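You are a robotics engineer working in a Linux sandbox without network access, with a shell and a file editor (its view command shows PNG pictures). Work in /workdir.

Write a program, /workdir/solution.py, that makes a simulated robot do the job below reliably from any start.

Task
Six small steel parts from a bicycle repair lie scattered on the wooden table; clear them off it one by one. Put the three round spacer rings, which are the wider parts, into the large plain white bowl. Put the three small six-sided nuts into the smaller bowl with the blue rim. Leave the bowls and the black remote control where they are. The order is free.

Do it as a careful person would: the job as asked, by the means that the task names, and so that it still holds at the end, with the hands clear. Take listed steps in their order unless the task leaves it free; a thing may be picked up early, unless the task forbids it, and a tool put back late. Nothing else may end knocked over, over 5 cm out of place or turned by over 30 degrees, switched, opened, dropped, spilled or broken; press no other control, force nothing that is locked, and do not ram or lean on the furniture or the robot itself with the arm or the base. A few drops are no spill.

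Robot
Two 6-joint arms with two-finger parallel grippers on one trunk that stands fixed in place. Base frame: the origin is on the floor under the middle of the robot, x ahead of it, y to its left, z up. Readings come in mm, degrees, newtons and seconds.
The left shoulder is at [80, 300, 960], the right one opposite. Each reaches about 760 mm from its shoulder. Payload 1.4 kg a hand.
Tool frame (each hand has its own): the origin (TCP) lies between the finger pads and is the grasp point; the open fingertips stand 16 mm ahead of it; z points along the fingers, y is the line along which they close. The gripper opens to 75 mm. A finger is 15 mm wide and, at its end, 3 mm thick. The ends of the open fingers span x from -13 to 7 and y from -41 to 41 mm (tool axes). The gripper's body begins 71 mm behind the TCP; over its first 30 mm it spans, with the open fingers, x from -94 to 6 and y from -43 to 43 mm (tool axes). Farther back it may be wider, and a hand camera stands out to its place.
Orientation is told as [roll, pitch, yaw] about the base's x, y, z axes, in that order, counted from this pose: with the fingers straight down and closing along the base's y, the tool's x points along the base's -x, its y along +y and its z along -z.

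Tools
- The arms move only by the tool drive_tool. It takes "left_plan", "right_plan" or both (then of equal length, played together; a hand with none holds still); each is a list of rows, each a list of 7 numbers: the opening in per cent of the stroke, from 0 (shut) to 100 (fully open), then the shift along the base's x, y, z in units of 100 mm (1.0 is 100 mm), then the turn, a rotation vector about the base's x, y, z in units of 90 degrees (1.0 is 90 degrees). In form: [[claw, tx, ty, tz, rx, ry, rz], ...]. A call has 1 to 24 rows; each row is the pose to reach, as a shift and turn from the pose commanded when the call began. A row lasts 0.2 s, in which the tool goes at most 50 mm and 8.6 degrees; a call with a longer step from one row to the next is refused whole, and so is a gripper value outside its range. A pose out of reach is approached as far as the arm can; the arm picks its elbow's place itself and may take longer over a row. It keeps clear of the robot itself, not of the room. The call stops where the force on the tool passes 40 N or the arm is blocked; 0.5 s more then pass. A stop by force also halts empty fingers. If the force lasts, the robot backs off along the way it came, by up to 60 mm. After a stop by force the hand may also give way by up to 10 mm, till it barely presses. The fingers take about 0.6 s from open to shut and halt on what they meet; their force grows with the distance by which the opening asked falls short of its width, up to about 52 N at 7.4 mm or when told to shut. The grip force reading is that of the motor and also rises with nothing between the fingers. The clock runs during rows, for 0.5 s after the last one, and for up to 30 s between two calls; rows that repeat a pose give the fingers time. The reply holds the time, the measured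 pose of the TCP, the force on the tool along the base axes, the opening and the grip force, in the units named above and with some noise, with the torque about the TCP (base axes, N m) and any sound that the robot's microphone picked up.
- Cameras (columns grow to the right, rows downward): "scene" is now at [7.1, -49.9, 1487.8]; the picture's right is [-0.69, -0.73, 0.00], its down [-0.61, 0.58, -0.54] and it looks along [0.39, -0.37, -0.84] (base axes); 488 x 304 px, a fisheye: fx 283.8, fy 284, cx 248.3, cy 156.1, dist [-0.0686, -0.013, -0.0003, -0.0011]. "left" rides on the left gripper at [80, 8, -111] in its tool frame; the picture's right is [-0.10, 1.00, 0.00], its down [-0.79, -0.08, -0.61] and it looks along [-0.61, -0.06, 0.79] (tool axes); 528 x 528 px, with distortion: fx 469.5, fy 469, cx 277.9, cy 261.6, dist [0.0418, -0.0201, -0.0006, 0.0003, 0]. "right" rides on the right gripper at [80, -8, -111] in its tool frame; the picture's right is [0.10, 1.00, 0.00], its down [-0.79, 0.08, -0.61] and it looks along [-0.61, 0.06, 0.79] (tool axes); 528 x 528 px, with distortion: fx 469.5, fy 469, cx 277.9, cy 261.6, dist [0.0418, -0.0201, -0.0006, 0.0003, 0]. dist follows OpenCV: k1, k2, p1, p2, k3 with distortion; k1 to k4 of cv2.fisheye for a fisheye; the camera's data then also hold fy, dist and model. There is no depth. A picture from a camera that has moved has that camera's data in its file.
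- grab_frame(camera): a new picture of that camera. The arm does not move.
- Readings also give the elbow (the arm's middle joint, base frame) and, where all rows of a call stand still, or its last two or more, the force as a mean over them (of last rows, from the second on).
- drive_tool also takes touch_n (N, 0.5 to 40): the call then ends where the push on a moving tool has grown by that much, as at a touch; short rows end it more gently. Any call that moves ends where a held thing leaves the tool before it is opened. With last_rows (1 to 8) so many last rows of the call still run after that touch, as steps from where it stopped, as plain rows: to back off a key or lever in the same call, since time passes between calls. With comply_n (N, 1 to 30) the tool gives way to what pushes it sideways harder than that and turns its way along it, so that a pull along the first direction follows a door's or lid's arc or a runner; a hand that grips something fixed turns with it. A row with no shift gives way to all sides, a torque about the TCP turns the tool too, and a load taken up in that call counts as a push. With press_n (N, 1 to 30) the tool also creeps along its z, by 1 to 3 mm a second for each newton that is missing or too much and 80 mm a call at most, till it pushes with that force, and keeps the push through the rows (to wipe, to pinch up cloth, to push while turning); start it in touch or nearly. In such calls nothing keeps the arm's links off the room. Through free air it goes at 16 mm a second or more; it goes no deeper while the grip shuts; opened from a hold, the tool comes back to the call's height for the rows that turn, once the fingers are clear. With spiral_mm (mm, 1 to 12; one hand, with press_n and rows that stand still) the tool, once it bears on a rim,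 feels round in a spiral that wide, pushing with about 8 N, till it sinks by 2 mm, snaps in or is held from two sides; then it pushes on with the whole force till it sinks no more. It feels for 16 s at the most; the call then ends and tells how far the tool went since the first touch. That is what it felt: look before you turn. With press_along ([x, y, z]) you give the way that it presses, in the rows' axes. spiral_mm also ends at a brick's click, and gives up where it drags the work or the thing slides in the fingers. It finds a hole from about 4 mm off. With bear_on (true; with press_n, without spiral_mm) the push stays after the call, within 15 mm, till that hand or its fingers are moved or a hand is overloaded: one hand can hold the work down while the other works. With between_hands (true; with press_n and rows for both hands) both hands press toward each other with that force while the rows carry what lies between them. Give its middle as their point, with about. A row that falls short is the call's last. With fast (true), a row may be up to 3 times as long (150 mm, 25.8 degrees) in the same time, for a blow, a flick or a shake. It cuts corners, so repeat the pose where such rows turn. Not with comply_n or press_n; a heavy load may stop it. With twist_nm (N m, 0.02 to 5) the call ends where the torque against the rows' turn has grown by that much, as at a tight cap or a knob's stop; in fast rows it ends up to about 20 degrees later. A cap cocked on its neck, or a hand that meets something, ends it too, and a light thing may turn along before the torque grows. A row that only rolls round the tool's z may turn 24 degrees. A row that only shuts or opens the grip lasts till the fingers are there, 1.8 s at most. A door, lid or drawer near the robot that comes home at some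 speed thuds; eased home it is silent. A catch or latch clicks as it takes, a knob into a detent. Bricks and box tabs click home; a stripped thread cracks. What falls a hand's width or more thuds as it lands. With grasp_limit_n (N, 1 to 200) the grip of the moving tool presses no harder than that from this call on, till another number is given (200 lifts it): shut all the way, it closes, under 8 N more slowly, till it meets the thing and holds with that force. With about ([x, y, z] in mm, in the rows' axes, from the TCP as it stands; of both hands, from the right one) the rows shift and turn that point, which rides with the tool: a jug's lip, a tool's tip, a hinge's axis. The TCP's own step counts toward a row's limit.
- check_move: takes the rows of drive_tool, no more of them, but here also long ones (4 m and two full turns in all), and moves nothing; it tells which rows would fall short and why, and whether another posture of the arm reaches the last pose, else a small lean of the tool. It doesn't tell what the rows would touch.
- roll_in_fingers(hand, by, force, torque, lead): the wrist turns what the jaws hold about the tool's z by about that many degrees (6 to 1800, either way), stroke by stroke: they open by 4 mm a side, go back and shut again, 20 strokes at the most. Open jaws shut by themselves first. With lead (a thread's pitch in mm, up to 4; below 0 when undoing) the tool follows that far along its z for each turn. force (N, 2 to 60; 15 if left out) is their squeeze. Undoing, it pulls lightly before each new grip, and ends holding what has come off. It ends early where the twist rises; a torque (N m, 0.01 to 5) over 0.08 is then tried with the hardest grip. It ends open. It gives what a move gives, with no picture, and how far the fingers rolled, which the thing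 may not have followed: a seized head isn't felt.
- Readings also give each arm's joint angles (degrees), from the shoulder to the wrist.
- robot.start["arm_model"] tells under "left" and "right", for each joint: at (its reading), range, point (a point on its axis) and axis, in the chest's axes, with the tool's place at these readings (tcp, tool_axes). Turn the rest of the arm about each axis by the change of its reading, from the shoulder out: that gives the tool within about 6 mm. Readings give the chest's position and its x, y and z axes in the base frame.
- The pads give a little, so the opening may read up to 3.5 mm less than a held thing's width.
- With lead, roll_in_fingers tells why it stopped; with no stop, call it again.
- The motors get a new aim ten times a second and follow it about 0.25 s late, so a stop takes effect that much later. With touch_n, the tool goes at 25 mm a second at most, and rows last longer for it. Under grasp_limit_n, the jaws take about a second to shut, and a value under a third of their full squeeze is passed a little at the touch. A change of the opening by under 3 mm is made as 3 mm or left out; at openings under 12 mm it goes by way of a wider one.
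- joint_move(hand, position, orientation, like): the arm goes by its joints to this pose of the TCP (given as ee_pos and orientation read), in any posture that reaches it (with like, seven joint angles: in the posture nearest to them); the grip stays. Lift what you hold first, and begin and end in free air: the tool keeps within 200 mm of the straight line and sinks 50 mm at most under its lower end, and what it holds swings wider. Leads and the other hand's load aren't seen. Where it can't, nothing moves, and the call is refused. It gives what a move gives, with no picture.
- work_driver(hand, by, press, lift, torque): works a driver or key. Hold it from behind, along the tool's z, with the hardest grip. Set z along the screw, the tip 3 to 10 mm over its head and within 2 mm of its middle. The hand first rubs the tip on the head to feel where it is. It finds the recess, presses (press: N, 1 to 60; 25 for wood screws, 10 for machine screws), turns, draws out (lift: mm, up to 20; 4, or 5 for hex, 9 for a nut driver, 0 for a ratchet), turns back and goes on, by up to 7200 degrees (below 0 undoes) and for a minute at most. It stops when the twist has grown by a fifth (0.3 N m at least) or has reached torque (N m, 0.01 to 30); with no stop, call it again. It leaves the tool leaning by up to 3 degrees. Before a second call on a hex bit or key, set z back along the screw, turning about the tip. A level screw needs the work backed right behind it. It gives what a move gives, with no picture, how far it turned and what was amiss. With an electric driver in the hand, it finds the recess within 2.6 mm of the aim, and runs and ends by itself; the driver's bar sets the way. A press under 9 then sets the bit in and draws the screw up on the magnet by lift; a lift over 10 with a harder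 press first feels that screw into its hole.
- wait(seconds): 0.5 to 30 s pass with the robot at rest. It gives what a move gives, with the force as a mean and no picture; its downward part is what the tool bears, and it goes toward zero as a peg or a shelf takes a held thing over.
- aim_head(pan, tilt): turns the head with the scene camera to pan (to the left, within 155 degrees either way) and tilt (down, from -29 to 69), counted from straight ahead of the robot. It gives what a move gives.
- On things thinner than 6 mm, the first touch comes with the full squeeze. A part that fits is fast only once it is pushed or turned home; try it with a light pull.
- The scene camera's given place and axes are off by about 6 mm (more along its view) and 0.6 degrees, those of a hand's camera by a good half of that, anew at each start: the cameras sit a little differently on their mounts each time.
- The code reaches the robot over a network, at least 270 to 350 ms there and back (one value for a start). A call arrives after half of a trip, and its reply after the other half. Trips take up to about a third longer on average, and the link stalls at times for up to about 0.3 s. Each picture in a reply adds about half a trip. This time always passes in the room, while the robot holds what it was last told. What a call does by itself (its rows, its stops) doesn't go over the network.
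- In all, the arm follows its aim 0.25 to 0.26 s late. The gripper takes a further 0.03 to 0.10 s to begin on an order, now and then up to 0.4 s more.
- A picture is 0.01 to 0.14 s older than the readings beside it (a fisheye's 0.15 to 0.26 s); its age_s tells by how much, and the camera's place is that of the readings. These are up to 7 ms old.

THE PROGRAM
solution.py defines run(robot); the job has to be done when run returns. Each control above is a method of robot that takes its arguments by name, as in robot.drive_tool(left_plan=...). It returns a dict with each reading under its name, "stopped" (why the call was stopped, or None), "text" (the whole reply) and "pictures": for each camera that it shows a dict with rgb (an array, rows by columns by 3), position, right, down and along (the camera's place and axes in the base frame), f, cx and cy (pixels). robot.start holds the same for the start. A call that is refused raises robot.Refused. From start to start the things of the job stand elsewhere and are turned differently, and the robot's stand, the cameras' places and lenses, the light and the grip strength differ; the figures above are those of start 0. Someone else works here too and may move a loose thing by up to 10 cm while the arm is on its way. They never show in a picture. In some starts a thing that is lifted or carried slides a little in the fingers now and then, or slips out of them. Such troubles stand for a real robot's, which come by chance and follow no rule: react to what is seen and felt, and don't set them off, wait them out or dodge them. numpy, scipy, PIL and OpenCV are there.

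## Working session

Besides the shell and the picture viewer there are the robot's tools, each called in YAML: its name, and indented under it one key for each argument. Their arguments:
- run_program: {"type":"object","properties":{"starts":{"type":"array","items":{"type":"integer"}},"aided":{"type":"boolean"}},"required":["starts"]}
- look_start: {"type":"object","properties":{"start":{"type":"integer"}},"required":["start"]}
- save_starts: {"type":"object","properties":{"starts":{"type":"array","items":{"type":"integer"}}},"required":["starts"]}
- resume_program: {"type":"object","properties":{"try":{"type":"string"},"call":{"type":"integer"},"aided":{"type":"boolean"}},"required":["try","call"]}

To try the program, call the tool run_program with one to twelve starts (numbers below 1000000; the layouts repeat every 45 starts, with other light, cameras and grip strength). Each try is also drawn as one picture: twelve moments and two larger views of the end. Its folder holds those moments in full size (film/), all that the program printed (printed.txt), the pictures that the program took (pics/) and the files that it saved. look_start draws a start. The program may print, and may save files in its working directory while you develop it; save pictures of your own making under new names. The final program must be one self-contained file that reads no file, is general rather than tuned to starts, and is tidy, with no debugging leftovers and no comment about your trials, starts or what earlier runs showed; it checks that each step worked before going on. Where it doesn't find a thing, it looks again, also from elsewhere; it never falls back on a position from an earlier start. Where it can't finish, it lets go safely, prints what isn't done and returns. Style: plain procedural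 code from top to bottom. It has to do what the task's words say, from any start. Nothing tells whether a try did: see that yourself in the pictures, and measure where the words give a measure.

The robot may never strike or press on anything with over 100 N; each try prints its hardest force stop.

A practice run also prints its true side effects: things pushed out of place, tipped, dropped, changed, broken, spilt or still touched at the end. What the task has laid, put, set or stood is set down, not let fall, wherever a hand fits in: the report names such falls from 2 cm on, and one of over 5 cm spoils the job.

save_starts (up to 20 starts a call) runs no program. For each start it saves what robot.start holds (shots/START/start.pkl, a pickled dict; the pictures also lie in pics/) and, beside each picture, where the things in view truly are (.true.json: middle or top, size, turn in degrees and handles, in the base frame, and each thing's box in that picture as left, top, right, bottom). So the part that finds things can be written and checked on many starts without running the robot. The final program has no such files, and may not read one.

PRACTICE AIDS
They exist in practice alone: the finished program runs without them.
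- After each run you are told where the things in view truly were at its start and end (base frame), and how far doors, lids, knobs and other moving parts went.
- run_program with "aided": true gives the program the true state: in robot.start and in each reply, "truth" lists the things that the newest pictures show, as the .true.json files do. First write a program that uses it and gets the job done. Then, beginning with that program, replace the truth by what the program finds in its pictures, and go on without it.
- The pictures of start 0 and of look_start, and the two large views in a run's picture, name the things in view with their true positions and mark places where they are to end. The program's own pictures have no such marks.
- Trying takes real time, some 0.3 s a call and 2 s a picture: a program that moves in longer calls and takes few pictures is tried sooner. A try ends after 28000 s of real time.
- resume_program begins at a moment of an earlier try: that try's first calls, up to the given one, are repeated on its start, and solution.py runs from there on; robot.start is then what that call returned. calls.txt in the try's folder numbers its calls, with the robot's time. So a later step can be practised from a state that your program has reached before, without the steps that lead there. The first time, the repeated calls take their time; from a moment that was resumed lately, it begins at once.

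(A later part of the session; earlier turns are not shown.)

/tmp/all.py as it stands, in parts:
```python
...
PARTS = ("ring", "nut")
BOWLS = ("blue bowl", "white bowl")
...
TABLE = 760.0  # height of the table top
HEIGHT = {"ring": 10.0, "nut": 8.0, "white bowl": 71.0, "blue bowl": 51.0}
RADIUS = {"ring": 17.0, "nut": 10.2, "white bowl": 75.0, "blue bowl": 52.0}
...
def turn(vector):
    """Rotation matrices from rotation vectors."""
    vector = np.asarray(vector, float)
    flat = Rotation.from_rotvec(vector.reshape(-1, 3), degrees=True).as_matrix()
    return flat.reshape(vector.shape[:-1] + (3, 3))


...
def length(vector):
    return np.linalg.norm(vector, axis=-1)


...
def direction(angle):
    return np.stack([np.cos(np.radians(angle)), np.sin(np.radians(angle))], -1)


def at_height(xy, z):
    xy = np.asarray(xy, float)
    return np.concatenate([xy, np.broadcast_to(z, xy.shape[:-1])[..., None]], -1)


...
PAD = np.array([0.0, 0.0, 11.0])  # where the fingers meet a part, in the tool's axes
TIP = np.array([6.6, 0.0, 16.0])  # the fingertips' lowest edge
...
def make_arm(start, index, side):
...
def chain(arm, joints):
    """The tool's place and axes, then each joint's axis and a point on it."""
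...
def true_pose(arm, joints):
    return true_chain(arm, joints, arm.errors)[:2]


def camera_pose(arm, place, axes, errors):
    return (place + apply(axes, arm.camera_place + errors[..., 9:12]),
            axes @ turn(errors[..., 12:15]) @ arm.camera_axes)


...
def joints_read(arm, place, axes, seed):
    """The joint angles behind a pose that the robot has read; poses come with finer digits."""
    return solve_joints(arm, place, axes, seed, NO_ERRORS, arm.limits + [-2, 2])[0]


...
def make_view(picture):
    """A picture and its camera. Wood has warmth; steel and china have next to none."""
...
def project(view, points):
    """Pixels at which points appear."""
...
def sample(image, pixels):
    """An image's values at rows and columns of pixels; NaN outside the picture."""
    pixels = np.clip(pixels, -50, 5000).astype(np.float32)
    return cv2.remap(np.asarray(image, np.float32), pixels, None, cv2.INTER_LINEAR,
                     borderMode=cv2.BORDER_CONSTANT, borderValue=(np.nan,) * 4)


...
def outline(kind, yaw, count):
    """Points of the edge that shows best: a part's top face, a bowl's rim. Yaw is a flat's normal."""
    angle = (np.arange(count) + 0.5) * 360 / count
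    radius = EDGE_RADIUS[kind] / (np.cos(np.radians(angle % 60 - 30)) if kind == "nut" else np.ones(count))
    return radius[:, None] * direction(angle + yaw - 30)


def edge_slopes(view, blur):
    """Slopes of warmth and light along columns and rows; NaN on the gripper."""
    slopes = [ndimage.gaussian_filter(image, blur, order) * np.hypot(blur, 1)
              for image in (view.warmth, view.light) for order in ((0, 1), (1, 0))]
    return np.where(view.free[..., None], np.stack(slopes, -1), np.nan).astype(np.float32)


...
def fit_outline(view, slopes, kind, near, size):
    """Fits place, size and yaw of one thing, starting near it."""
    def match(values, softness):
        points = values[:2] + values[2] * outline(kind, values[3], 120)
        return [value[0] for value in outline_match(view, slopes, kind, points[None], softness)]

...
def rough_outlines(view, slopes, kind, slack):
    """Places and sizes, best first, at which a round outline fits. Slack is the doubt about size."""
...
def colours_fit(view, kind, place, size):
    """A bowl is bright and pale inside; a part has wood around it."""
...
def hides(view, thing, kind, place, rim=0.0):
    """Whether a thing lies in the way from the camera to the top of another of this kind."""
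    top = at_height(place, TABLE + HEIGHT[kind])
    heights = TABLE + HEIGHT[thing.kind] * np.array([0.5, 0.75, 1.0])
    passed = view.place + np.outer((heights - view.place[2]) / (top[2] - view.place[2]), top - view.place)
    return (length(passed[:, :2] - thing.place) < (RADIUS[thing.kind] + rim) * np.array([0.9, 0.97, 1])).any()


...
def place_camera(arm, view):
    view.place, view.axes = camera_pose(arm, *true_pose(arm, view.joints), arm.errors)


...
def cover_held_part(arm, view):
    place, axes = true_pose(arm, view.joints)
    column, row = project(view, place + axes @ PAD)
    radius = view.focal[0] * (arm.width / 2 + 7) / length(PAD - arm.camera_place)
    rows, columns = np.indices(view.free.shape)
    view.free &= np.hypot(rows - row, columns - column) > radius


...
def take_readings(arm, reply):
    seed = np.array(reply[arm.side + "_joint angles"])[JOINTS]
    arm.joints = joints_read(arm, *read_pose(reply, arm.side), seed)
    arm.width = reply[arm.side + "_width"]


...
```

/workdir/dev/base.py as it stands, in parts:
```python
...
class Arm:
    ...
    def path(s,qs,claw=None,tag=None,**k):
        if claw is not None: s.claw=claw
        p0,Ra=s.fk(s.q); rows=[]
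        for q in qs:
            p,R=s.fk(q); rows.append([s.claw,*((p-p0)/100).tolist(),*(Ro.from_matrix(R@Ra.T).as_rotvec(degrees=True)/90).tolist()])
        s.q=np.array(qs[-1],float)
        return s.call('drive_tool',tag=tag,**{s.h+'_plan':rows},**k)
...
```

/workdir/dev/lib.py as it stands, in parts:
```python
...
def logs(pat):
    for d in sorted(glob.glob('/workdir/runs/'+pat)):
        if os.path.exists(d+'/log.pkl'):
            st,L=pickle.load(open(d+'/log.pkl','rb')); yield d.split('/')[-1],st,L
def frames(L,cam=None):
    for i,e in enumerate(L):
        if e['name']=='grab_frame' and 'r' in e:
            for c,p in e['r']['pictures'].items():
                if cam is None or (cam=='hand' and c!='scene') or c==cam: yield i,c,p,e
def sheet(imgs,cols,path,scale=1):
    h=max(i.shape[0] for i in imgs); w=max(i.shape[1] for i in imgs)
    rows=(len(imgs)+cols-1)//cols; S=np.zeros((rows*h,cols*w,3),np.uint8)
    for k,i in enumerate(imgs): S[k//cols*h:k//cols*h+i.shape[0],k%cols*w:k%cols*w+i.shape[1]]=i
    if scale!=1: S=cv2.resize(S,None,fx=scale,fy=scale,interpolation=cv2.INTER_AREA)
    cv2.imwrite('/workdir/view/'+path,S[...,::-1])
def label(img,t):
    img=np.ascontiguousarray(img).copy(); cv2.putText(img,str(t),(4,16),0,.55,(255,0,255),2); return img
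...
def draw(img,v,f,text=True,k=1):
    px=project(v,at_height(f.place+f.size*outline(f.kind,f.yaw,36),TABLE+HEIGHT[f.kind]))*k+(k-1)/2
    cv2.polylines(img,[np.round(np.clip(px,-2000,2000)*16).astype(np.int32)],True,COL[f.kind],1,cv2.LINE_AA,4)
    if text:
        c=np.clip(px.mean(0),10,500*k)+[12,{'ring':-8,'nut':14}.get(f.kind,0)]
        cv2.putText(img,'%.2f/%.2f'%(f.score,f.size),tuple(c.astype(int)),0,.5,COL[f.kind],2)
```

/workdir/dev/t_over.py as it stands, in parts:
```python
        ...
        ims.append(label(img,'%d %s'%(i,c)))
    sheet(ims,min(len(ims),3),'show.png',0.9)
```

```bash
cd /workdir/dev; export OMP_NUM_THREADS=1 OPENBLAS_NUM_THREADS=1; cat > t_cmd.py <<'EOF'
"""t_cmd.py RUN look_call last_call side: commanded and reached joints after a look"""
from lib import *
a,b,side=int(sys.argv[2]),int(sys.argv[3]),sys.argv[4]
for name,st,L in logs(sys.argv[1]):
    arm=make_arm(st,int(side=='left'),side); s=L[a-1]['state']; arm.errors=s['errors']; cmd=s['command']
    for i in range(a+1,b+1):
        e=L[i-1]; r=e.get('r',{}); k=e['k']
        if e['name']!='drive_tool': continue
        row=np.array(k[side+'_plan'][-1]); p,ax=chain(arm,cmd)[:2]
        cmd=joints_read(arm,p+row[1:4]*100,turn(row[4:]*90)@ax,cmd); take_readings(arm,r)
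        print(i,len(k[side+'_plan']),'cmd',cmd[:5],'J',arm.joints[:5],'lag',(cmd-arm.joints)[:5],'true',true_pose(arm,arm.joints)[0],'F',np.array(r[side+'_ft_force']),'STOP' if r['stopped'] else '')
        if r['stopped']: cmd=arm.joints
EOF
python3 t_cmd.py 021_start318 51 61 right; grep -m1 release ../runs/021_start318/notes.txt; python3 t_cmd.py 021_start340 51 58 right;  grep -m1 release ../runs/021_start340/notes.txt; python3 t_cmd.py 021_start205 73 80 right;  grep -m1 release ../runs/021_start205/notes.txt; python3 t_cmd.py 021_start205 278 286 left;  grep " 286 release" ../runs/021_start205/notes.txt; cat t_lag.py | head -30
```

```text
52 11 cmd [11.7 73.9 40.  -4.7 88.9] J [11.4 72.9 41.  -4.7 88.5] lag [ 0.2  1.  -1.  -0.   0.4] true [ 766.4 -146.8  860.1] F [-17.8  -3.6   1.7] 
53 4 cmd [11.7 73.9 40.  -4.7 88.9] J [11.4 73.1 40.7 -5.  88.5] lag [ 0.2  0.8 -0.7  0.3  0.4] true [ 767.6 -146.1  860.8] F [-7.6 -2.5  2. ] 
54 7 cmd [11.7 86.7 22.2  2.4 88.8] J [11.5 85.2 21.2 -0.6 88.5] lag [0.2 1.6 1.  3.1 0.3] true [ 788.2 -140.8  850.5] F [-9.5 -1.9  4.7] 
55 4 cmd [11.8 88.3 23.2  4.  89.1] J [11.7 86.9 22.7  2.7 89.2] lag [ 0.2  1.4  0.5  1.4 -0. ] true [ 773.3 -144.4  805. ] F [-9.9 -2.6  4.5] 
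56 4 cmd [11.8 86.3 21.9  2.  88.8] J [11.6 87.6 22.5  1.7 89. ] lag [ 0.2 -1.3 -0.6  0.3 -0.2] true [ 774.  -144.6  799.9] F [10.1  2.5 -2.6] STOP
57 4 cmd [11.8 86.3 21.9  2.  88.8] J [11.7 86.8 22.3  4.5 89. ] lag [ 0.1 -0.5 -0.4 -2.4 -0.1] true [ 769.8 -143.7  802.2] F [-12.1  -2.3   1.2] STOP
58 4 cmd [11.8 86.3 21.9  2.  88.8] J [11.7 87.2 21.3  2.7 88.8] lag [ 0.1 -0.9  0.7 -0.7  0. ] true [ 775.9 -141.9  811.9] F [ 7.6  1.  -2. ] 
59 1 cmd [11.8 86.3 21.9  2.  88.8] J [11.8 85.9 23.7  1.1 89.1] lag [ 0.1  0.5 -1.7  1.  -0.2] true [ 776.4 -141.6  815.3] F [-7.9 -2.4 -0.4] 
60 6 cmd [11.7 73.9 40.  -4.7 88.9] J [11.6 74.7 38.4 -3.6 88.7] lag [ 0.  -0.8  1.6 -1.2  0.2] true [ 768.  -143.9  854. ] F [12.1  2.9 -1.6] 
61 4 cmd [11.6 68.1 40.   0.1 88.9] J [11.6 68.7 40.6 -0.2 88.6] lag [-0.  -0.6 -0.6  0.3  0.2] true [ 762.7 -144.3  898.8] F [12.2  3.6 -0.3] 
  60 release OK 45.9 head 12 tilt 66 [ 775.4 -142.7  811.5]
52 12 cmd [ 7.5 73.5 40.  -2.1 89.2] J [ 7.4 72.7 40.2 -1.1 88.8] lag [ 0.1  0.8 -0.2 -0.9  0.4] true [ 780.5 -215.1  860.7] F [-13.9  -1.5   1.2] 
53 4 cmd [ 7.5 73.6 40.  -2.1 89.2] J [ 7.4 73.2 39.4 -1.2 88.8] lag [ 0.2  0.4  0.6 -0.9  0.4] true [ 782.5 -215.2  862.5] F [-13.8  -2.3   0.7] 
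54 6 cmd [ 7.6 82.3 30.5  0.1 89.2] J [ 7.4 80.3 33.1 -1.4 89. ] lag [ 0.2  2.  -2.6  1.5  0.2] true [ 787.4 -215.3  824. ] F [-10.6  -1.6   2. ] 
55 4 cmd [ 7.8 83.9 28.9  1.7 89.4] J [ 7.5 82.8 29.6  1.2 89.2] lag [ 0.2  1.1 -0.8  0.5  0.2] true [ 785.9 -213.9  811.9] F [-11.2  -1.6   2.2] 
56 4 cmd [ 7.8 81.9 30.8 -0.1 89.4] J [ 7.6 81.8 32.2 -1.5 89.2] lag [ 0.1  0.  -1.4  1.4  0.2] true [ 786.3 -212.8  812.4] F [-8.8 -1.5  0.8] 
57 4 cmd [ 7.8 82.3 29.1  1.5 89.4] J [ 7.7 81.4 29.5  1.1 89.4] lag [ 0.1  0.9 -0.4  0.4  0. ] true [ 789.4 -211.8  829.7] F [-9.7 -0.6  1.9] 
58 5 cmd [ 7.5 73.6 40.  -2.1 89.2] J [ 7.6 74.  41.4 -2.3 89.3] lag [-0.1 -0.4 -1.4  0.2 -0.2] true [ 776.9 -214.   840.7] F [11.5  1.3 -2.2] 
  58 release FAILED 47.4 head 7 tilt 66 [ 786.9 -213.4  814.8]
74 12 cmd [ 7.6 74.5 40.  -5.3 89.6] J [ 7.5 73.9 39.7 -4.3 89.4] lag [ 0.2  0.6  0.3 -1.   0.1] true [ 787.1 -213.3  862.6] F [ 5.  -0.1  0.6] 
75 4 cmd [ 7.6 74.5 40.  -5.3 89.6] J [ 7.5 73.9 39.6 -4.6 89.5] lag [ 0.1  0.6  0.4 -0.7  0.1] true [ 787.7 -212.8  863.5] F [-1.6 -0.3  0.3] 
76 6 cmd [ 7.7 85.4 26.3 -0.8 89.6] J [ 7.5 83.9 28.3 -2.2 89.4] lag [ 0.2  1.5 -2.   1.4  0.2] true [ 795.1 -212.   819.9] F [-14.4  -3.1   2.9] 
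77 4 cmd [ 7.8 86.9 24.7  0.6 89.8] J [ 7.7 85.9 24.5  0.1 89.8] lag [0.1 1.  0.2 0.5 0.1] true [ 795.8 -210.2  817.1] F [-11.9  -2.6   4.2] 
78 4 cmd [ 7.8 85.  26.6 -1.  89.6] J [ 7.7 85.7 26.  -1.1 89.6] lag [ 0.1 -0.8  0.6  0.1  0. ] true [ 794.8 -210.2  811.7] F [10.1  1.3 -1.2] 
79 1 cmd [ 7.8 85.  26.6 -1.  89.6] J [ 7.7 85.2 26.8 -1.4 89.6] lag [ 0.1 -0.3 -0.2  0.4 -0. ] true [ 794.4 -210.   812.6] F [-3.5 -1.5  0. ] 
80 5 cmd [ 7.6 74.5 40.  -5.3 89.6] J [ 7.6 75.6 39.7 -4.7 89.7] lag [ 0.  -1.2  0.3 -0.6 -0.1] true [ 784.4 -212.4  841.4] F [11.6  1.8 -1.8] 
  80 release OK 45.1 head 7 tilt 68 [ 793.9 -210.7  812.1]
279 10 cmd [19.1 72.4 40.  -0.9 92.5] J [19.  71.8 39.9 -0.4 92.4] lag [ 0.1  0.7  0.1 -0.5  0.1] true [750.   67.5 884.7] F [ 7.4 -2.2  0.7] 
280 4 cmd [19.1 72.5 40.  -0.9 92.5] J [19.  71.9 39.7 -0.3 92.5] lag [ 0.1  0.6  0.3 -0.6 -0. ] true [750.2  67.5 884.5] F [-0.5  0.6  1.6] 
281 8 cmd [19.1 84.6 26.4  2.6 92.5] J [19.  83.6 26.3  2.8 92.4] lag [ 0.2  1.   0.1 -0.2  0.1] true [758.6  64.6 833.9] F [ 2.3 -0.4  1.3] 
282 4 cmd [19.3 85.5 26.5  2.3 92.7] J [19.1 84.6 27.3  1.3 92.5] lag [ 0.2  0.9 -0.7  1.   0.1] true [756.5  63.9 819.1] F [-0.2  0.5  0.4] 
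283 4 cmd [19.3 85.5 25.7  3.6 92.7] J [19.2 85.1 25.7  3.1 92.7] lag [ 0.1  0.4  0.   0.5 -0. ] true [755.7  63.9 818.8] F [ 1.6 -0.2  0.1] 
284 4 cmd [19.3 84.4 26.4  2.3 92.5] J [19.2 85.2 25.4  3.1 92.4] lag [ 0.1 -0.8  1.  -0.8  0.1] true [756.   63.1 820.1] F [-4.1  2.6  0.3] 
285 1 cmd [19.3 84.4 26.4  2.3 92.5] J [19.2 84.2 27.7  1.4 92.6] lag [ 0.   0.2 -1.3  0.9 -0.1] true [755.7  62.6 820.3] F [ 3.1 -1.  -0.7] 
286 6 cmd [19.1 72.5 40.  -0.9 92.5] J [19.  73.3 40.2 -1.1 92.4] lag [ 0.1 -0.8 -0.2  0.2  0. ] true [748.4  67.6 866. ] F [ 1.4 -0.2 -1.3] 
 286 release OK 54.8 head -19 tilt 68 [756.1  63.8 821.6]
from lib import *
# replay commands to get (command, joints) after every move
def series(st,L):
    ARMS={s:make_arm(st,k,s) for k,s in enumerate(('right','left'))}
    cmd={s:read_pose(st,s) for s in ARMS}; out={s:[] for s in ARMS}
    for i,e in enumerate(L):
        if 'r' not in e: continue
        r=e['r']; k=e['k']
        for s,a in ARMS.items():
            if e['name']=='joint_move' and k['hand']==s:
                cmd[s]=(np.array(k['position']),Rotation.from_euler('xyz',k['orientation'],degrees=True).as_matrix()@FINGERS_DOWN); n=0
            elif e['name']=='drive_tool' and s+'_plan' in k:
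                row=np.array(k[s+'_plan'][-1]); cmd[s]=(cmd[s][0]+100*row[1:4],turn(90*row[4:])@cmd[s][1]); n=len(k[s+'_plan'])
            elif e['name']=='wait': n=-1
            else: continue
            pose=read_pose(r,s); seed=np.array(r[s+'_joint angles'])[JOINTS]
            q=joints_read(a,*pose,seed)
            if r['stopped'] and n>=0: cmd[s]=pose
            out[s].append(Record(i=i+1,n=n,q=q,c=joints_read(a,*cmd[s],q),p=pose[0],cp=cmd[s][0],stop=bool(r['stopped']),raw=seed))
    return out
if __name__=='__main__':
  for name,st,L in logs(sys.argv[1]):
    for s,S in series(st,L).items():
        rows=[]
        for a,b in zip(S,S[1:]):
            if b.n>0 and not b.stop and b.q[2]>38 and b.p[2]>795: rows.append(np.r_[b.c-b.q,b.q-a.q,b.n])
        R=np.array(rows)
        if len(R)<5: continue
        txt=[]
        for j in range(5):
```

```bash
cd /workdir/dev; export OMP_NUM_THREADS=1 OPENBLAS_NUM_THREADS=1; cat > t_rel.py <<'EOF'
"""Release statistics: offset from the planned release after each call of the descent."""
from lib import *
import re
rows=[]
for pat in sys.argv[2:]:
  for name,st,L in logs(pat):
    arms={s:make_arm(st,i,s) for i,s in enumerate(('right','left'))}
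    for line in open('/workdir/runs/%s/notes.txt'%name):
        m=re.match(r'\s*(\d+) release (\w+) ([\d.]+) head (\S+) tilt (\d+) \[(.*)\]',line)
        if not m: continue
        n=int(m[1]); goal=np.array(m[6].split(),float); j=n-1
        while 'state' not in L[j]: j-=1
        side=next(iter(L[j]['r']['pictures'])); a=arms[side]; a.errors=np.r_[L[j]['state']['errors'],0,0][:20]; seq=[]
        for e in L[j+1:n]:
            if 'r' not in e: continue
            take_readings(a,e['r']); d=true_pose(a,a.joints)[0]-goal
            op=e['name']=='drive_tool' and e['k'][side+'_plan'][0][0]>0
            if d[2]<45 and length(d[:2])<20: seq.append('%s%.0f/%.0f%s'%({'wait':'w'}.get(e['name'],'O' if op else ''),d[2],length(d[:2]),'!' if e['r']['stopped'] else '')); el=a.joints[2]
            if op: break
        rows.append((el,name[-3:],m[2],m[3],m[5],' '.join(seq)))
for r in sorted(rows):
    if r[0]<float(sys.argv[1]): print('elbow %.0f %s %s over %s tilt %s: %s'%r)
EOF
python3 t_rel.py 75 "021_*"
```

```text
elbow 23 195 OK over 45.6 tilt 60: 5/0 2/2 -0/3 2/2 O0/0
elbow 23 318 OK over 44.5 tilt 66: 7/1 9/3 -19/4 -4/3 O-0/0
elbow 23 318 OK over 44.9 tilt 66: 26/9 -6/3 -3/1 -1/0 O5/2
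elbow 24 318 OK over 45.9 tilt 66: 39/13 -7/3 -12/2! -9/6! 0/1 O4/1
elbow 24 340 OK over 46.5 tilt 68: 7/1 -2/1 O-2/1
elbow 25 205 OK over 47.1 tilt 68: 9/1 -2/1 O-1/1
elbow 25 205 OK over 52.9 tilt 68: 8/2 1/0 O0/0
elbow 25 183 OK over 46.9 tilt 68: 22/6 8/3 0/2 O-0/3
elbow 26 340 OK over 54.2 tilt 68: 6/3 -0/1 O1/0
elbow 26 340 OK over 53.6 tilt 68: 5/2 0/2 O1/2
elbow 27 199 OK over 40.7 tilt 62: 5/2 3/0 2/2 2/1 O2/1
elbow 27 205 OK over 45.1 tilt 68: 8/2 5/2 -0/1 O1/1
elbow 27 199 OK over 44.6 tilt 64: 4/2 -0/0 O-1/0
elbow 27 195 OK over 49.5 tilt 62: 7/2 -1/0 O1/1
elbow 28 340 OK over 55.9 tilt 68: 7/1 0/1 O0/1
elbow 28 199 OK over 42.5 tilt 66: 24/6 2/2 0/2 O2/1
elbow 28 195 OK over 48.7 tilt 62: 9/1 -0/0 O2/1
elbow 28 205 OK over 54.8 tilt 68: 12/3 -3/0 -3/0 -2/1 O-1/1
elbow 28 340 OK over 46.9 tilt 68: 6/2 2/1 O-1/1
elbow 29 340 OK over 45.1 tilt 68: 7/2 -3/1 -0/1 O-0/1
elbow 29 205 OK over 55.1 tilt 68: 12/3 -6/1 -1/2 O-0/2
elbow 30 183 OK over 47.4 tilt 68: 7/2 2/1 -1/0 O1/0
elbow 30 183 OK over 45.6 tilt 68: 2/1 O7/2
elbow 32 183 OK over 24.2 tilt 52: 6/1 1/1 O-3/1
elbow 33 318 OK over 26.0 tilt 48: 6/3 -1/1 O-2/2
elbow 34 333 OK over 51.4 tilt 68: 5/1 2/1 O-0/1
elbow 37 212 OK over 34.1 tilt 48: 6/1 -1/1 O-1/2
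elbow 37 212 OK over 31.3 tilt 52: 6/1 -2/0 O-0/1
elbow 38 212 OK over 29.0 tilt 52: 7/1 5/1 -5/0 -4/2 O-4/1
elbow 41 340 FAILED over 47.4 tilt 66: 9/2 -3/1 -2/1 15/3 26/10
elbow 42 183 OK over 33.7 tilt 48: 11/2 -3/2 -7/2 -6/2 O5/1
elbow 43 183 OK over 35.0 tilt 48: 7/1 2/1 O1/1
elbow 44 212 OK over 17.4 tilt 40: 7/1 -1/1 O-0/1
elbow 45 195 OK over 23.5 tilt 32: 7/2 -1/1 O-1/2
elbow 46 195 OK over 21.8 tilt 32: 10/2 -1/1 O-4/1
elbow 46 318 OK over 35.0 tilt 48: 6/1 4/2 2/3 3/2 O-3/2
elbow 46 318 OK over 33.7 tilt 48: 7/1 3/0 -3/1 -0/0 O-2/1
elbow 47 212 OK over 23.7 tilt 40: 10/2 -2/1 O-4/1
elbow 47 162 OK over 18.7 tilt 20: 8/2 -3/0 -3/1 -3/2 O2/1
elbow 49 357 OK over 22.9 tilt 28: 8/1 4/2 -3/1 -2/1 O-2/1
elbow 50 333 OK over 26.9 tilt 48: 6/1 2/1 O2/1
elbow 53 357 OK over 17.0 tilt 32: 9/2 -1/0 O-3/1
elbow 53 195 OK over 17.5 tilt 36: 9/4 -1/1 O-1/0
elbow 53 212 OK over 26.1 tilt 40: 11/3 2/1 O1/1
elbow 54 357 OK over 25.0 tilt 32: 9/2 -2/1 -1/1 O-0/0
elbow 56 162 OK over 25.8 tilt 16: 6/2 -1/1 O-1/1
elbow 57 357 OK over 26.1 tilt 12: 7/2 -0/0 O-1/1
elbow 58 162 OK over 26.1 tilt 12: 7/2 4/2 -4/4 -1/1 O-1/0
elbow 60 340 OK over 4.4 tilt 28: 9/3 -0/0 O-1/1
elbow 64 199 OK over 16.6 tilt 20: 9/2 -0/0 O-4/2
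elbow 65 199 OK over 25.8 tilt 16: 7/2 1/1 O0/0
elbow 65 357 OK over 18.3 tilt 20: 7/3 -0/1 O-1/1
```

```bash
cd /workdir/dev; cat t_model.py; cat t_replay.py | head -40
```

```text
from lib import *
import lib
from multiprocessing import Pool
BASE=lib.ERROR_SIZES.copy(); TC=lib.true_chain
def variant(name):
    extra={'base':[], 'tilt':[0.7,0.7], 'gain':[1.0]*5, 'both':[0.7,0.7]+[1.0]*5}[name]
    lib.ERROR_SIZES=np.r_[BASE,extra]; lib.NO_ERRORS=np.zeros(len(lib.ERROR_SIZES))
    def tc(arm,joints,errors):
        e=np.array(errors[...,:18])
        if name in('gain','both'):
            g=errors[...,-5:]; e=np.array(np.broadcast_to(e,np.broadcast_shapes(e.shape,joints.shape[:-1]+(18,))))
            e[...,:5]+=g*(joints[...,:5]-READY[:5])/100
        place,axes,a,p=TC(arm,joints,e)
        if name in('tilt','both'):
            T=turn(at_height(errors[...,18:20],0.0)); c=np.array([500,arm.point[0,1]*0.5,TABLE])
            place=apply(T,place-c)+c; axes=T@axes
        return place,axes,a,p
    lib.true_chain=tc
def solve(a):
    f,name,touch=a; variant(name)
    st,S,shuts=pickle.load(open(f,'rb'))
    arms=[lib.make_arm(st,i,s) for i,s in enumerate(('right','left'))]
    w=Record(arms=arms,things=[],sightings=[]); out=[]; shuts=list(shuts)
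    for k,s in enumerate(S):
        arm=arms[s['arm']]
        while s['thing'] is not None and s['thing']>=len(w.things): w.things.append(Record(index=len(w.things)))
        x=lib.make_sighting(arm,Record(joints=s['joints']),*s['args']); x.thing=None if s['thing'] is None else w.things[s['thing']]; x.kind=s['kind']
        w.sightings.append(x)
        if k<60 or k+1==len(S) or S[k+1]['call']!=s['call']: lib.calibrate(w)
        nextcall=S[k+1]['call'] if k+1<len(S) else 1e9
        while shuts and shuts[0]['call']<nextcall:
            h=shuts.pop(0); a=arms[h['arm']]
            if h['shut']:
                pl,ax=lib.true_pose(a,h['joints']); out.append((h['joints'][0],(pl+ax@TIP)[2]-TABLE))
    res=np.array([length(lib.equations(w,s,s.thing)@w.unknowns-s.value) for s in w.sightings if s.kind!='tip'])
    return np.array(out),res,[a.errors[18:] for a in arms]
if __name__=='__main__':
    files=sorted(glob.glob('cache/*.pkl'))
    for name in sys.argv[1:]:
        R=Pool(2).map(solve,[(f,name,False) for f in files],1)
        T=np.vstack([r[0] for r in R]); res=np.concatenate([r[1] for r in R])
        np.set_printoptions(precision=2)
        print(name,'tip by j1',[(lo,round(T[(T[:,0]>lo)&(T[:,0]<=lo+15),1].mean(),2),round(T[(T[:,0]>lo)&(T[:,0]<=lo+15),1].std(),2)) for lo in (-15,0,15,30,45)],'all sd %.2f max %.1f'%(T[:,1].std(),T[:,1].max()),'res',np.percentile(res,[50,90,99]))
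        if name!='base':
            for f,r in zip(files,R): print('   ',f[-7:-4],*r[2])
from lib import *
import lib
from t_find import alltruth
from multiprocessing import Pool
lib.is_table=lambda w,p: True
def replay(a):
    n,st,L=a; T=alltruth(st,L); out=[]; ims=[]
    arms=[make_arm(st,i,s) for i,s in enumerate(('right','left'))]
    w=Record(robot=Record(),arms=arms,things=[],sightings=[])
    FT=lib.find_things; F=[]
    def ft(view,*a):
        r=FT(view,*a); v=Record(**vars(view)); F.extend((v,f) for f in r); return r
    lib.find_things=ft; t0=time.time(); k=0; allf=[]
    for i,c,p,e in frames(L,'hand'):
        arm=arms[c=='left']; take_readings(arm,e['last']); w.robot.grab_frame=lambda camera:e['r']; F.clear()
        n0=len(w.things); view=look(w,arm); k+=1
        img=label(p['rgb'],n[4:]+c+str(i))
        for v,f in F: draw(img,v,f); allf.append(f)
        gone=[t for t in w.things if not t.present and not hasattr(t,'told')]
        for t in gone: t.told=1
        odd=[t for t in w.things[n0:] if min([length(t.place-x['centre'][:2]) for x in T if NAME[x['name']]==t.kind]+[99])>25]
        if gone or odd:
            ims.append(img); out.append(f'   {i} {c} gone {[(t.kind,t.place) for t in gone]} odd {[(t.kind,t.place) for t in odd]}')
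    lib.find_things=FT
    E=[t.place-min((np.array(x['centre'][:2]) for x in T if NAME[x['name']]==t.kind),key=lambda c:length(c-t.place),default=np.array([0,0])) for t in w.things if t.present]
    E=np.array([e for e in E if length(e)<25])
    res=np.array([equations(w,s,s.thing)@w.unknowns-s.value for s in w.sightings]); tip=np.array([s.thing is None for s in w.sightings])
    out.insert(0,f"{n} {(time.time()-t0)/k:.1f}s things {sum(t.present for t in w.things)}/{len(w.things)} bias {E.mean(0)} spread {E.std(0)} res {np.percentile(length(res[~tip]),[50,90,100])} tips {tip.sum()}/{2*k} {np.percentile(length(res[tip]),[50,100])}")
    return out,ims,allf
if __name__=='__main__':
    R=Pool(2).map(replay,[x for p in sys.argv[1:] for x in logs(p)],1)
    for o,_,_ in R: print('\n'.join(o))
    ims=[i for r in R for i in r[1]]; pickle.dump(ims,open('/tmp/ims.pkl','wb'))
    if ims: sheet(ims[:12],4,'a.png',.72)
    for kind in RADIUS:
        S=[f for r in R for f in r[2] if f.kind==kind]
        print(kind,len(S),np.percentile([f.score for f in S],[0,5,25,50]).round(2).tolist(),np.percentile([f.size for f in S],[5,25,50,75,95]).round(3).tolist())
```

```bash
cd /workdir/dev; export OMP_NUM_THREADS=1 OPENBLAS_NUM_THREADS=1; cat > t_held.py <<'EOF'
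"""Where a held part sits in the fingers, against what the model said when they shut."""
from lib import *
from multiprocessing import Pool
def one(d):
  out=[]
  for name,st,L in logs(d):
    arms={s:make_arm(st,i,s) for i,s in enumerate(('right','left'))}
    F=[f for f in frames(L,'hand') if 'state' in f[3]]
    for (i,c,p,e),(i2,c2,p2,e2) in zip(F,F[1:]):
        nxt=L[i+1]
        if not(nxt['name']=='drive_tool' and nxt['k'][c+'_plan'][0][0]==0 and nxt['r'][c+'_width']>12 and c2==c): continue
        s=e['state']; a=arms[c]; a.errors=np.r_[s['errors'],0,0][:20]; pl,ax=true_pose(a,s['joints']); tip=(pl+ax@TIP)[2]-TABLE
        pad=pl+ax@PAD; fwd=np.cross(ax[:,1],[0,0,1])[:2]; tilt=np.degrees(np.arccos(-ax[2,2]))
        t=min((t for t in s['things'] if t[0] in PARTS and t[3]),key=lambda t:length(t[2]-pad[:2]))
        if tilt>36: continue
        v=make_view(p2); v.place,v.axes=camera_pose(a,pl-[0,0,tip],ax,a.errors); fine=edge_slopes(v,1.0); co=edge_slopes(v,2.0)
        best=max((fit_outline(v,co,t[0],pad[:2]+k*fwd,1.0) for k in (-6,-3,0,3,6)),key=lambda f:f.score*(abs(f.size-1)<0.08))
        img=label(p2['rgb'],''); draw(img,v,best,False); cx,cy=project(v,pad-[0,0,tip]).astype(int)
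        out.append((name[:3]+name[9:],i+1,t[0],tilt,(t[2]-pad[:2])@fwd,tip,(best.place-pad[:2])@fwd,best.score,best.size,nxt['r'][c+'_width'],img[max(cy-80,0):cy+80,cx-80:cx+80]))
  return out
if __name__=='__main__':
    D=[os.path.basename(d) for p in sys.argv[1:] for d in sorted(glob.glob('/workdir/runs/'+p))]
    R=[x for r in Pool(2).map(one,D,1) for x in r]; pickle.dump(R,open('/tmp/held.pkl','wb'))
    for k in PARTS:
        A=np.array([r[3:10] for r in R if r[2]==k and r[7]>0.55 and abs(r[8]-1)<0.08]); 
        X=np.c_[np.ones(len(A)),A[:,1],A[:,2],A[:,0]-20]; w=np.linalg.lstsq(X,A[:,3],rcond=None)[0]
        np.set_printoptions(precision=2)
        print(k,len(A),'of',sum(r[2]==k for r in R),'held = const, fwd, tip, tilt',w,'res sd %.2f'%(X@w-A[:,3]).std(),'held pct',np.percentile(A[:,3],[0,5,25,50,75,95,100]))
    S=sorted([r for r in R if r[7]>0.55 and abs(r[8]-1)<0.08],key=lambda r:r[6]); S=S[:16]+S[-16:]
    sheet([label(r[10],'%.1f t%.1f f%.1f'%(r[6],r[5],r[4])) for r in S],8,'show.png')
EOF
time python3 t_held.py "014_*" "016_*" "021_*"
```

```text
multiprocessing.pool.RemoteTraceback: 
"""
Traceback (most recent call last):
  File "/workdir/dev/t_held.py", line 14, in one
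    t=min((t for t in s['things'] if t[0] in PARTS and t[3]),key=lambda t:length(t[2]-pad[:2]))
ValueError: min() iterable argument is empty
"""

The above exception was the direct cause of the following exception:

Traceback (most recent call last):
  File "/workdir/dev/t_held.py", line 23, in <module>
    R=[x for r in Pool(2).map(one,D,1) for x in r]; pickle.dump(R,open('/tmp/held.pkl','wb'))
                  ~~~~~~~~~~~^^^^^^^^^
ValueError: min() iterable argument is empty

real	0m22.947s
user	0m41.769s
sys	0m1.792s
```

View /workdir/view/show.png

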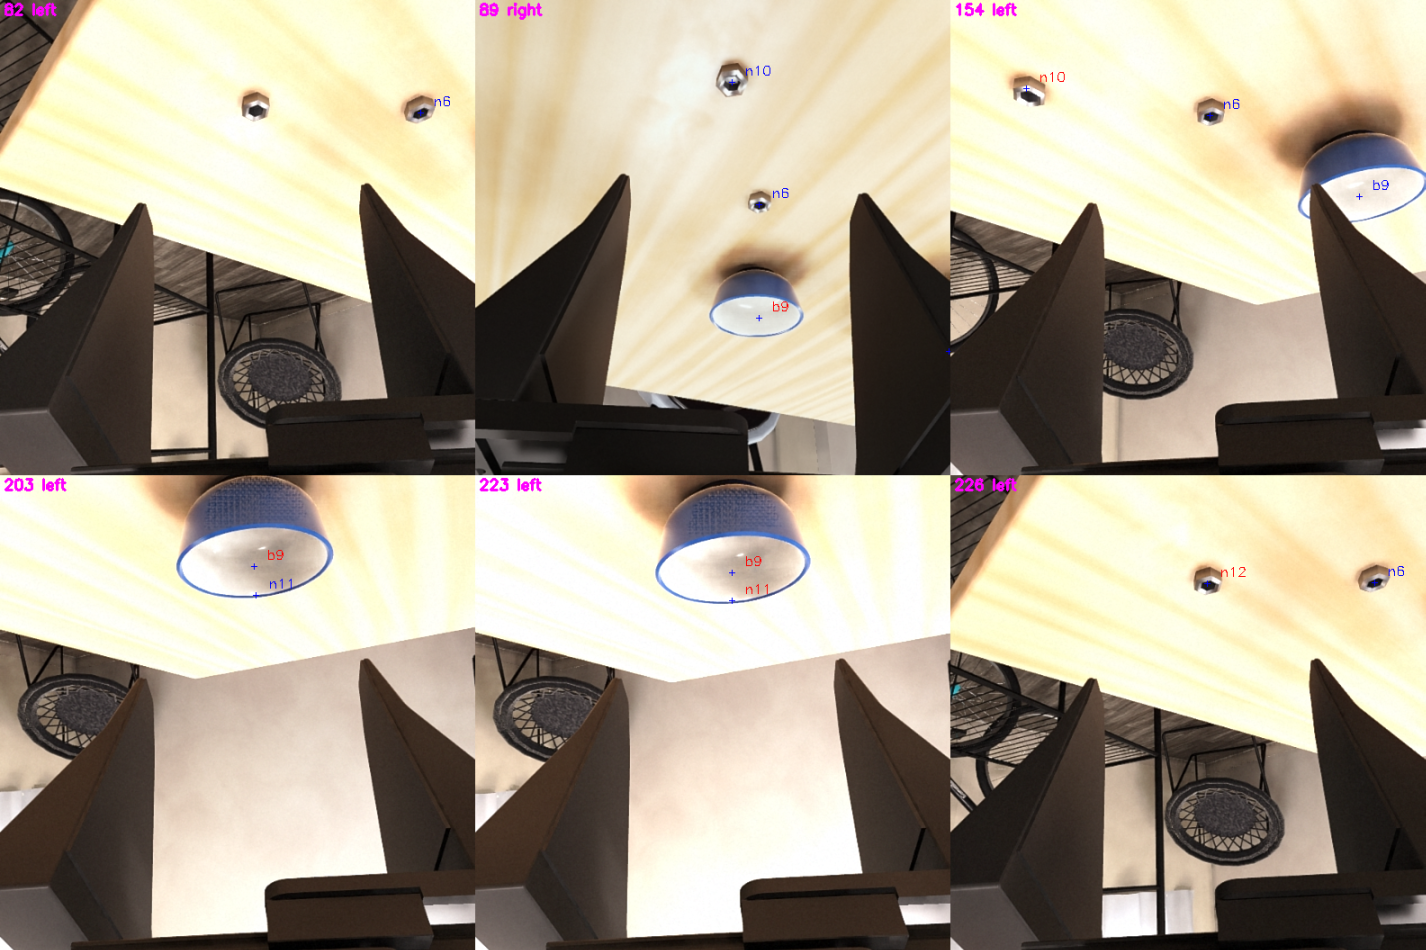

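```bash
cd /workdir/dev; export OMP_NUM_THREADS=1 OPENBLAS_NUM_THREADS=1; sed -i "s/if not(nxt\['name'\]=='drive_tool' and/if not(e['last'][c+'_width']>38 and nxt['name']=='drive_tool' and/" t_held.py; time python3 t_held.py "014_*" "016_*" "021_*"
```

```text
ring 64 of 88 held = const, fwd, tip, tilt [ 0.42  0.51 -1.84  0.13] res sd 3.04 held pct [-9.73 -6.14 -2.39 -0.74  0.46  4.54 12.88]
nut 27 of 86 held = const, fwd, tip, tilt [ 0.77  0.26 -0.9   0.13] res sd 3.57 held pct [-7.19 -5.94 -1.57 -0.55  1.85  6.54  6.67]
real	0m15.339s
user	0m28.449s
sys	0m0.938s
```

View /workdir/view/show.png

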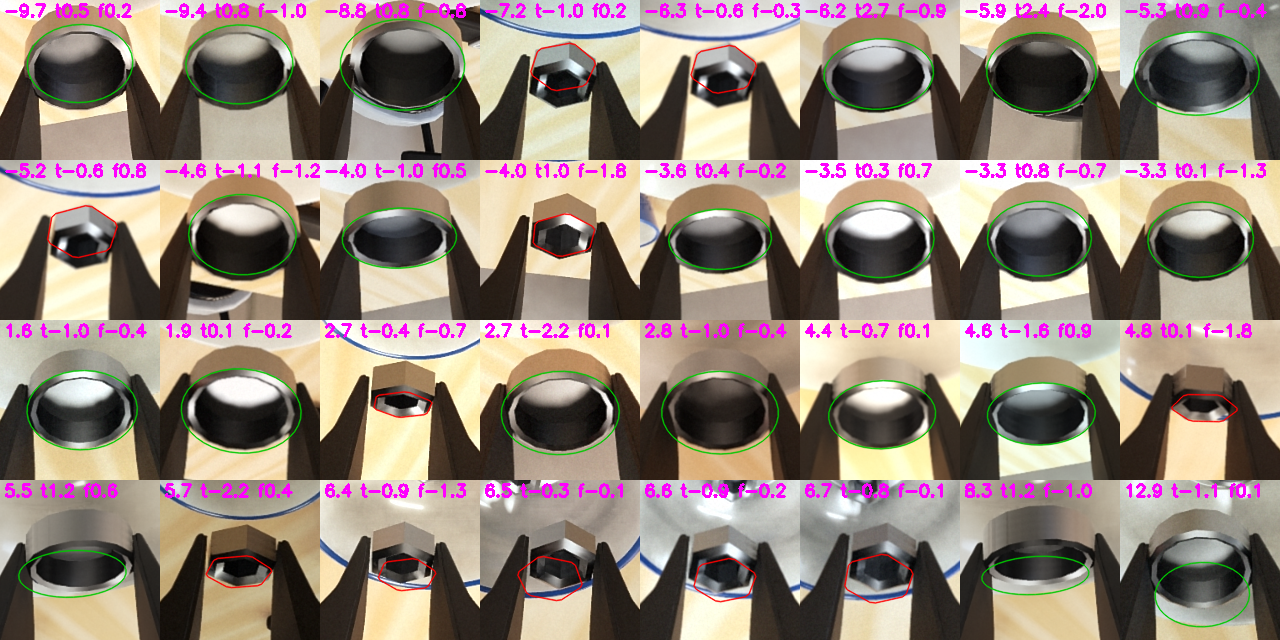

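```bash
cd /workdir/dev; export OMP_NUM_THREADS=1 OPENBLAS_NUM_THREADS=1; cat > /tmp/h.py <<'EOF'
import sys; sys.path.insert(0,'/workdir/dev')
from lib import *
R=pickle.load(open('/tmp/held.pkl','rb'))
S=sorted([r for r in R if r[2]=='ring' and r[7]>0.55 and abs(r[8]-1)<0.08],key=lambda r:r[6])
for r in S[:12]: print(r[0],r[1],'tilt %.0f fwd %.1f tip %.1f held %.1f score %.2f size %.2f width %.1f'%r[3:10])
A=np.array([r[3:10] for r in S]); print('narrow',np.percentile(A[A[:,6]<30.5,3],[10,50,90]),(A[:,6]<30.5).sum(),'wide',np.percentile(A[A[:,6]>30.5,3],[10,50,90]))
top=[];bot=[]
for r in S[:6]+S[30:32]:
    for name,st,L in logs(r[0][:3]+'_start'+r[0][3:]):
        e=L[r[1]-1]; (c,p),=e['r']['pictures'].items(); a=make_arm(st,int(c=='left'),c); s=e['state']; a.errors=np.r_[s['errors'],0,0][:20]
        v=make_view(p); v.joints=s['joints']; place_camera(a,v); pl,ax=true_pose(a,s['joints']); tip=(pl+ax@TIP)[2]-TABLE
        cx,cy=project(v,pl+ax@PAD).astype(int); img=np.ascontiguousarray(p['rgb']).copy()
        draw(img,v,Record(place=(pl+ax@PAD)[:2],size=1,kind='ring',yaw=0),False)
        top.append(label(img[cy-80:cy+80,cx-110:cx+110],r[0])); bot.append(np.pad(r[10],((0,0),(30,30),(0,0))))
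sheet(top[:4]+bot[:4]+top[4:]+bot[4:],4,'show.png',1.4)
EOF
python3 /tmp/h.py
```

```text
014158 141 tilt 10 fwd 0.2 tip 0.5 held -9.7 score 1.16 size 0.93 width 32.2
021212 133 tilt 10 fwd -1.0 tip 0.8 held -9.4 score 1.10 size 0.93 width 29.0
014146 127 tilt 10 fwd -0.8 tip 0.8 held -8.8 score 0.65 size 1.08 width 32.1
014144 170 tilt 15 fwd -0.9 tip 2.7 held -6.2 score 1.01 size 0.96 width 30.8
016195 255 tilt 10 fwd -2.0 tip 2.4 held -5.9 score 0.57 size 0.96 width 29.3
016176 168 tilt 15 fwd -0.4 tip 0.9 held -5.3 score 0.67 size 1.05 width 28.5
014136 184 tilt 10 fwd -1.2 tip -1.1 held -4.6 score 0.99 size 0.92 width 29.0
014151 177 tilt 25 fwd 0.5 tip -1.0 held -4.0 score 0.79 size 1.03 width 28.8
016183 125 tilt 20 fwd -0.2 tip 0.4 held -3.6 score 0.72 size 0.94 width 28.8
014148 131 tilt 10 fwd 0.7 tip 0.3 held -3.5 score 0.95 size 0.92 width 30.4
014151 129 tilt 10 fwd -0.7 tip 0.8 held -3.3 score 0.75 size 0.94 width 28.8
016212 126 tilt 10 fwd -1.3 tip 0.1 held -3.3 score 0.86 size 0.94 width 29.0
narrow [-4.6 -1.2  1. ] 30 wide [-2.8 -0.4  3.9]
```

View /workdir/view/show.png

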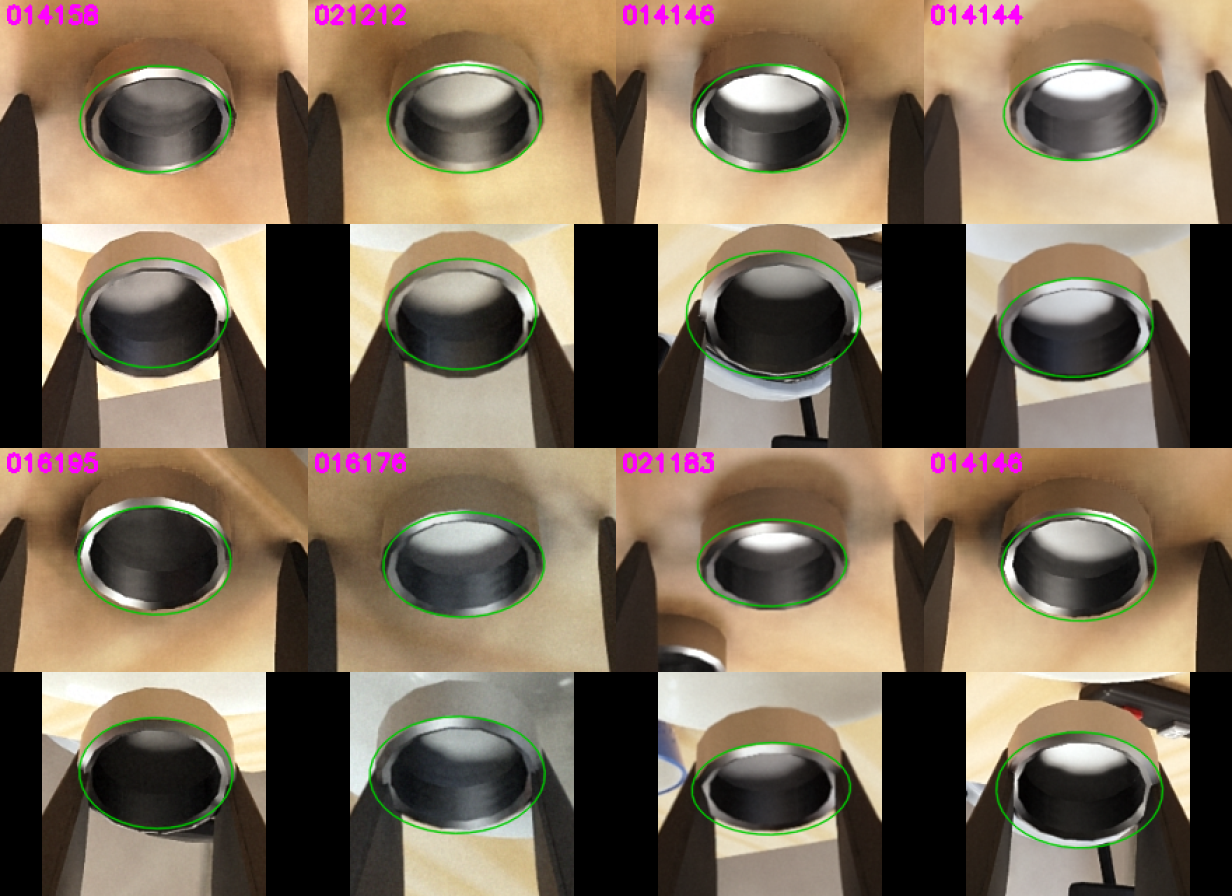

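```bash
cd /workdir/dev; export OMP_NUM_THREADS=1 OPENBLAS_NUM_THREADS=1; cat > t_raw.py <<'EOF'
"""Caches raw outline fits (loose gates) of all logged hand pictures."""
from lib import *
from multiprocessing import Pool
def one(d):
  out=[]
  for name,st,L in logs(d):
    arms={s:make_arm(st,i,s) for i,s in enumerate(('right','left'))}; cnt={'right':0,'left':0}
    F=[f for f in frames(L,'hand') if 'state' in f[3]]; seen={}
    for i,c,p,e in F:
        for t in e['state']['things']: seen[t[1]]=seen.get(t[1],0)+t[4]
    for i,c,p,e in F[:75]:
        cnt[c]+=1
        if cnt[c]<=3: continue
        s=e['state']; a=arms[c]; a.errors=np.r_[s['errors'],0,0][:20]; a.width=e['last'][c+'_width']
        v=make_view(p); v.joints=s['joints']; place_camera(a,v)
        if a.width<36: cover_held_part(a,v)
        T=s['things']; bowls={t[0]:Record(kind=t[0],place=t[2]) for t in T if t[0] in BOWLS}
        fine=edge_slopes(v,1.0)
        for kinds in (BOWLS,PARTS):
            co=edge_slopes(v,1.8 if kinds is PARTS else 3.0)
            for k in kinds:
                others=[b for b in bowls.values() if b.kind!=k]; n=0
                for pl,sz in rough_outlines(v,co,k,0.06):
                    if any(hides(v,b,k,pl) for b in others) or n>=(8 if k in PARTS else 3): continue
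                    col=colours_fit(v,k,pl,sz)
                    if k in PARTS and not col: continue
                    n+=1; f=fit_outline(v,fine,k,pl,sz)
                    if f.score<0.5: continue
                    px=project(v,at_height(pl+sz*0.7*RADIUS[k]*direction(np.arange(0,360,10)),TABLE+HEIGHT[k]))
                    free,val,wa=(sample(im,px[None])[0] for im in (v.free,v.value,v.warmth))
                    f.cols={w:((free>0.5)&(val>0.4*v.brightness)&(wa<max(0.8*v.wood_warmth,w))).sum()>0.6*max((free>0.5).sum(),10) for w in (0.1,0.15,0.2,0.25)}
                    f.hid={m:any(hides(v,b,k,f.place,m) for b in others) for m in (0,3,6,10)}
                    f.near=min([(length(t[2]-f.place),t[0],t[3]) for t in T if seen[t[1]]>=2],default=(1e9,'',False))
                    f.same=min([length(t[2]-f.place) for t in T if seen[t[1]]>=2 and t[0]==k],default=1e9)
                    f.run,f.call,f.col,f.ww=name,i+1,col,v.wood_warmth; f.dist=length(at_height(f.place,TABLE)-v.place); f.steep=(v.place[2]-TABLE-HEIGHT[k])/f.dist
                    f.px=project(v,at_height(f.place+f.size*outline(k,f.yaw,36),TABLE+HEIGHT[k]))
                    out.append(vars(f))
  return out
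if __name__=='__main__':
    D=[os.path.basename(d) for p in sys.argv[2:] for d in sorted(glob.glob('/workdir/runs/'+p))]
    R=[x for r in Pool(2).map(one,D,1) for x in r]; pickle.dump(R,open(sys.argv[1],'wb')); print(len(R))
EOF
cp -r src src_021; time python3 t_raw.py cache/raw1.fits "014_*" "016_*" "021_*"
```

```text
5868
real	7m30.472s
user	14m19.961s
sys	0m18.317s
```

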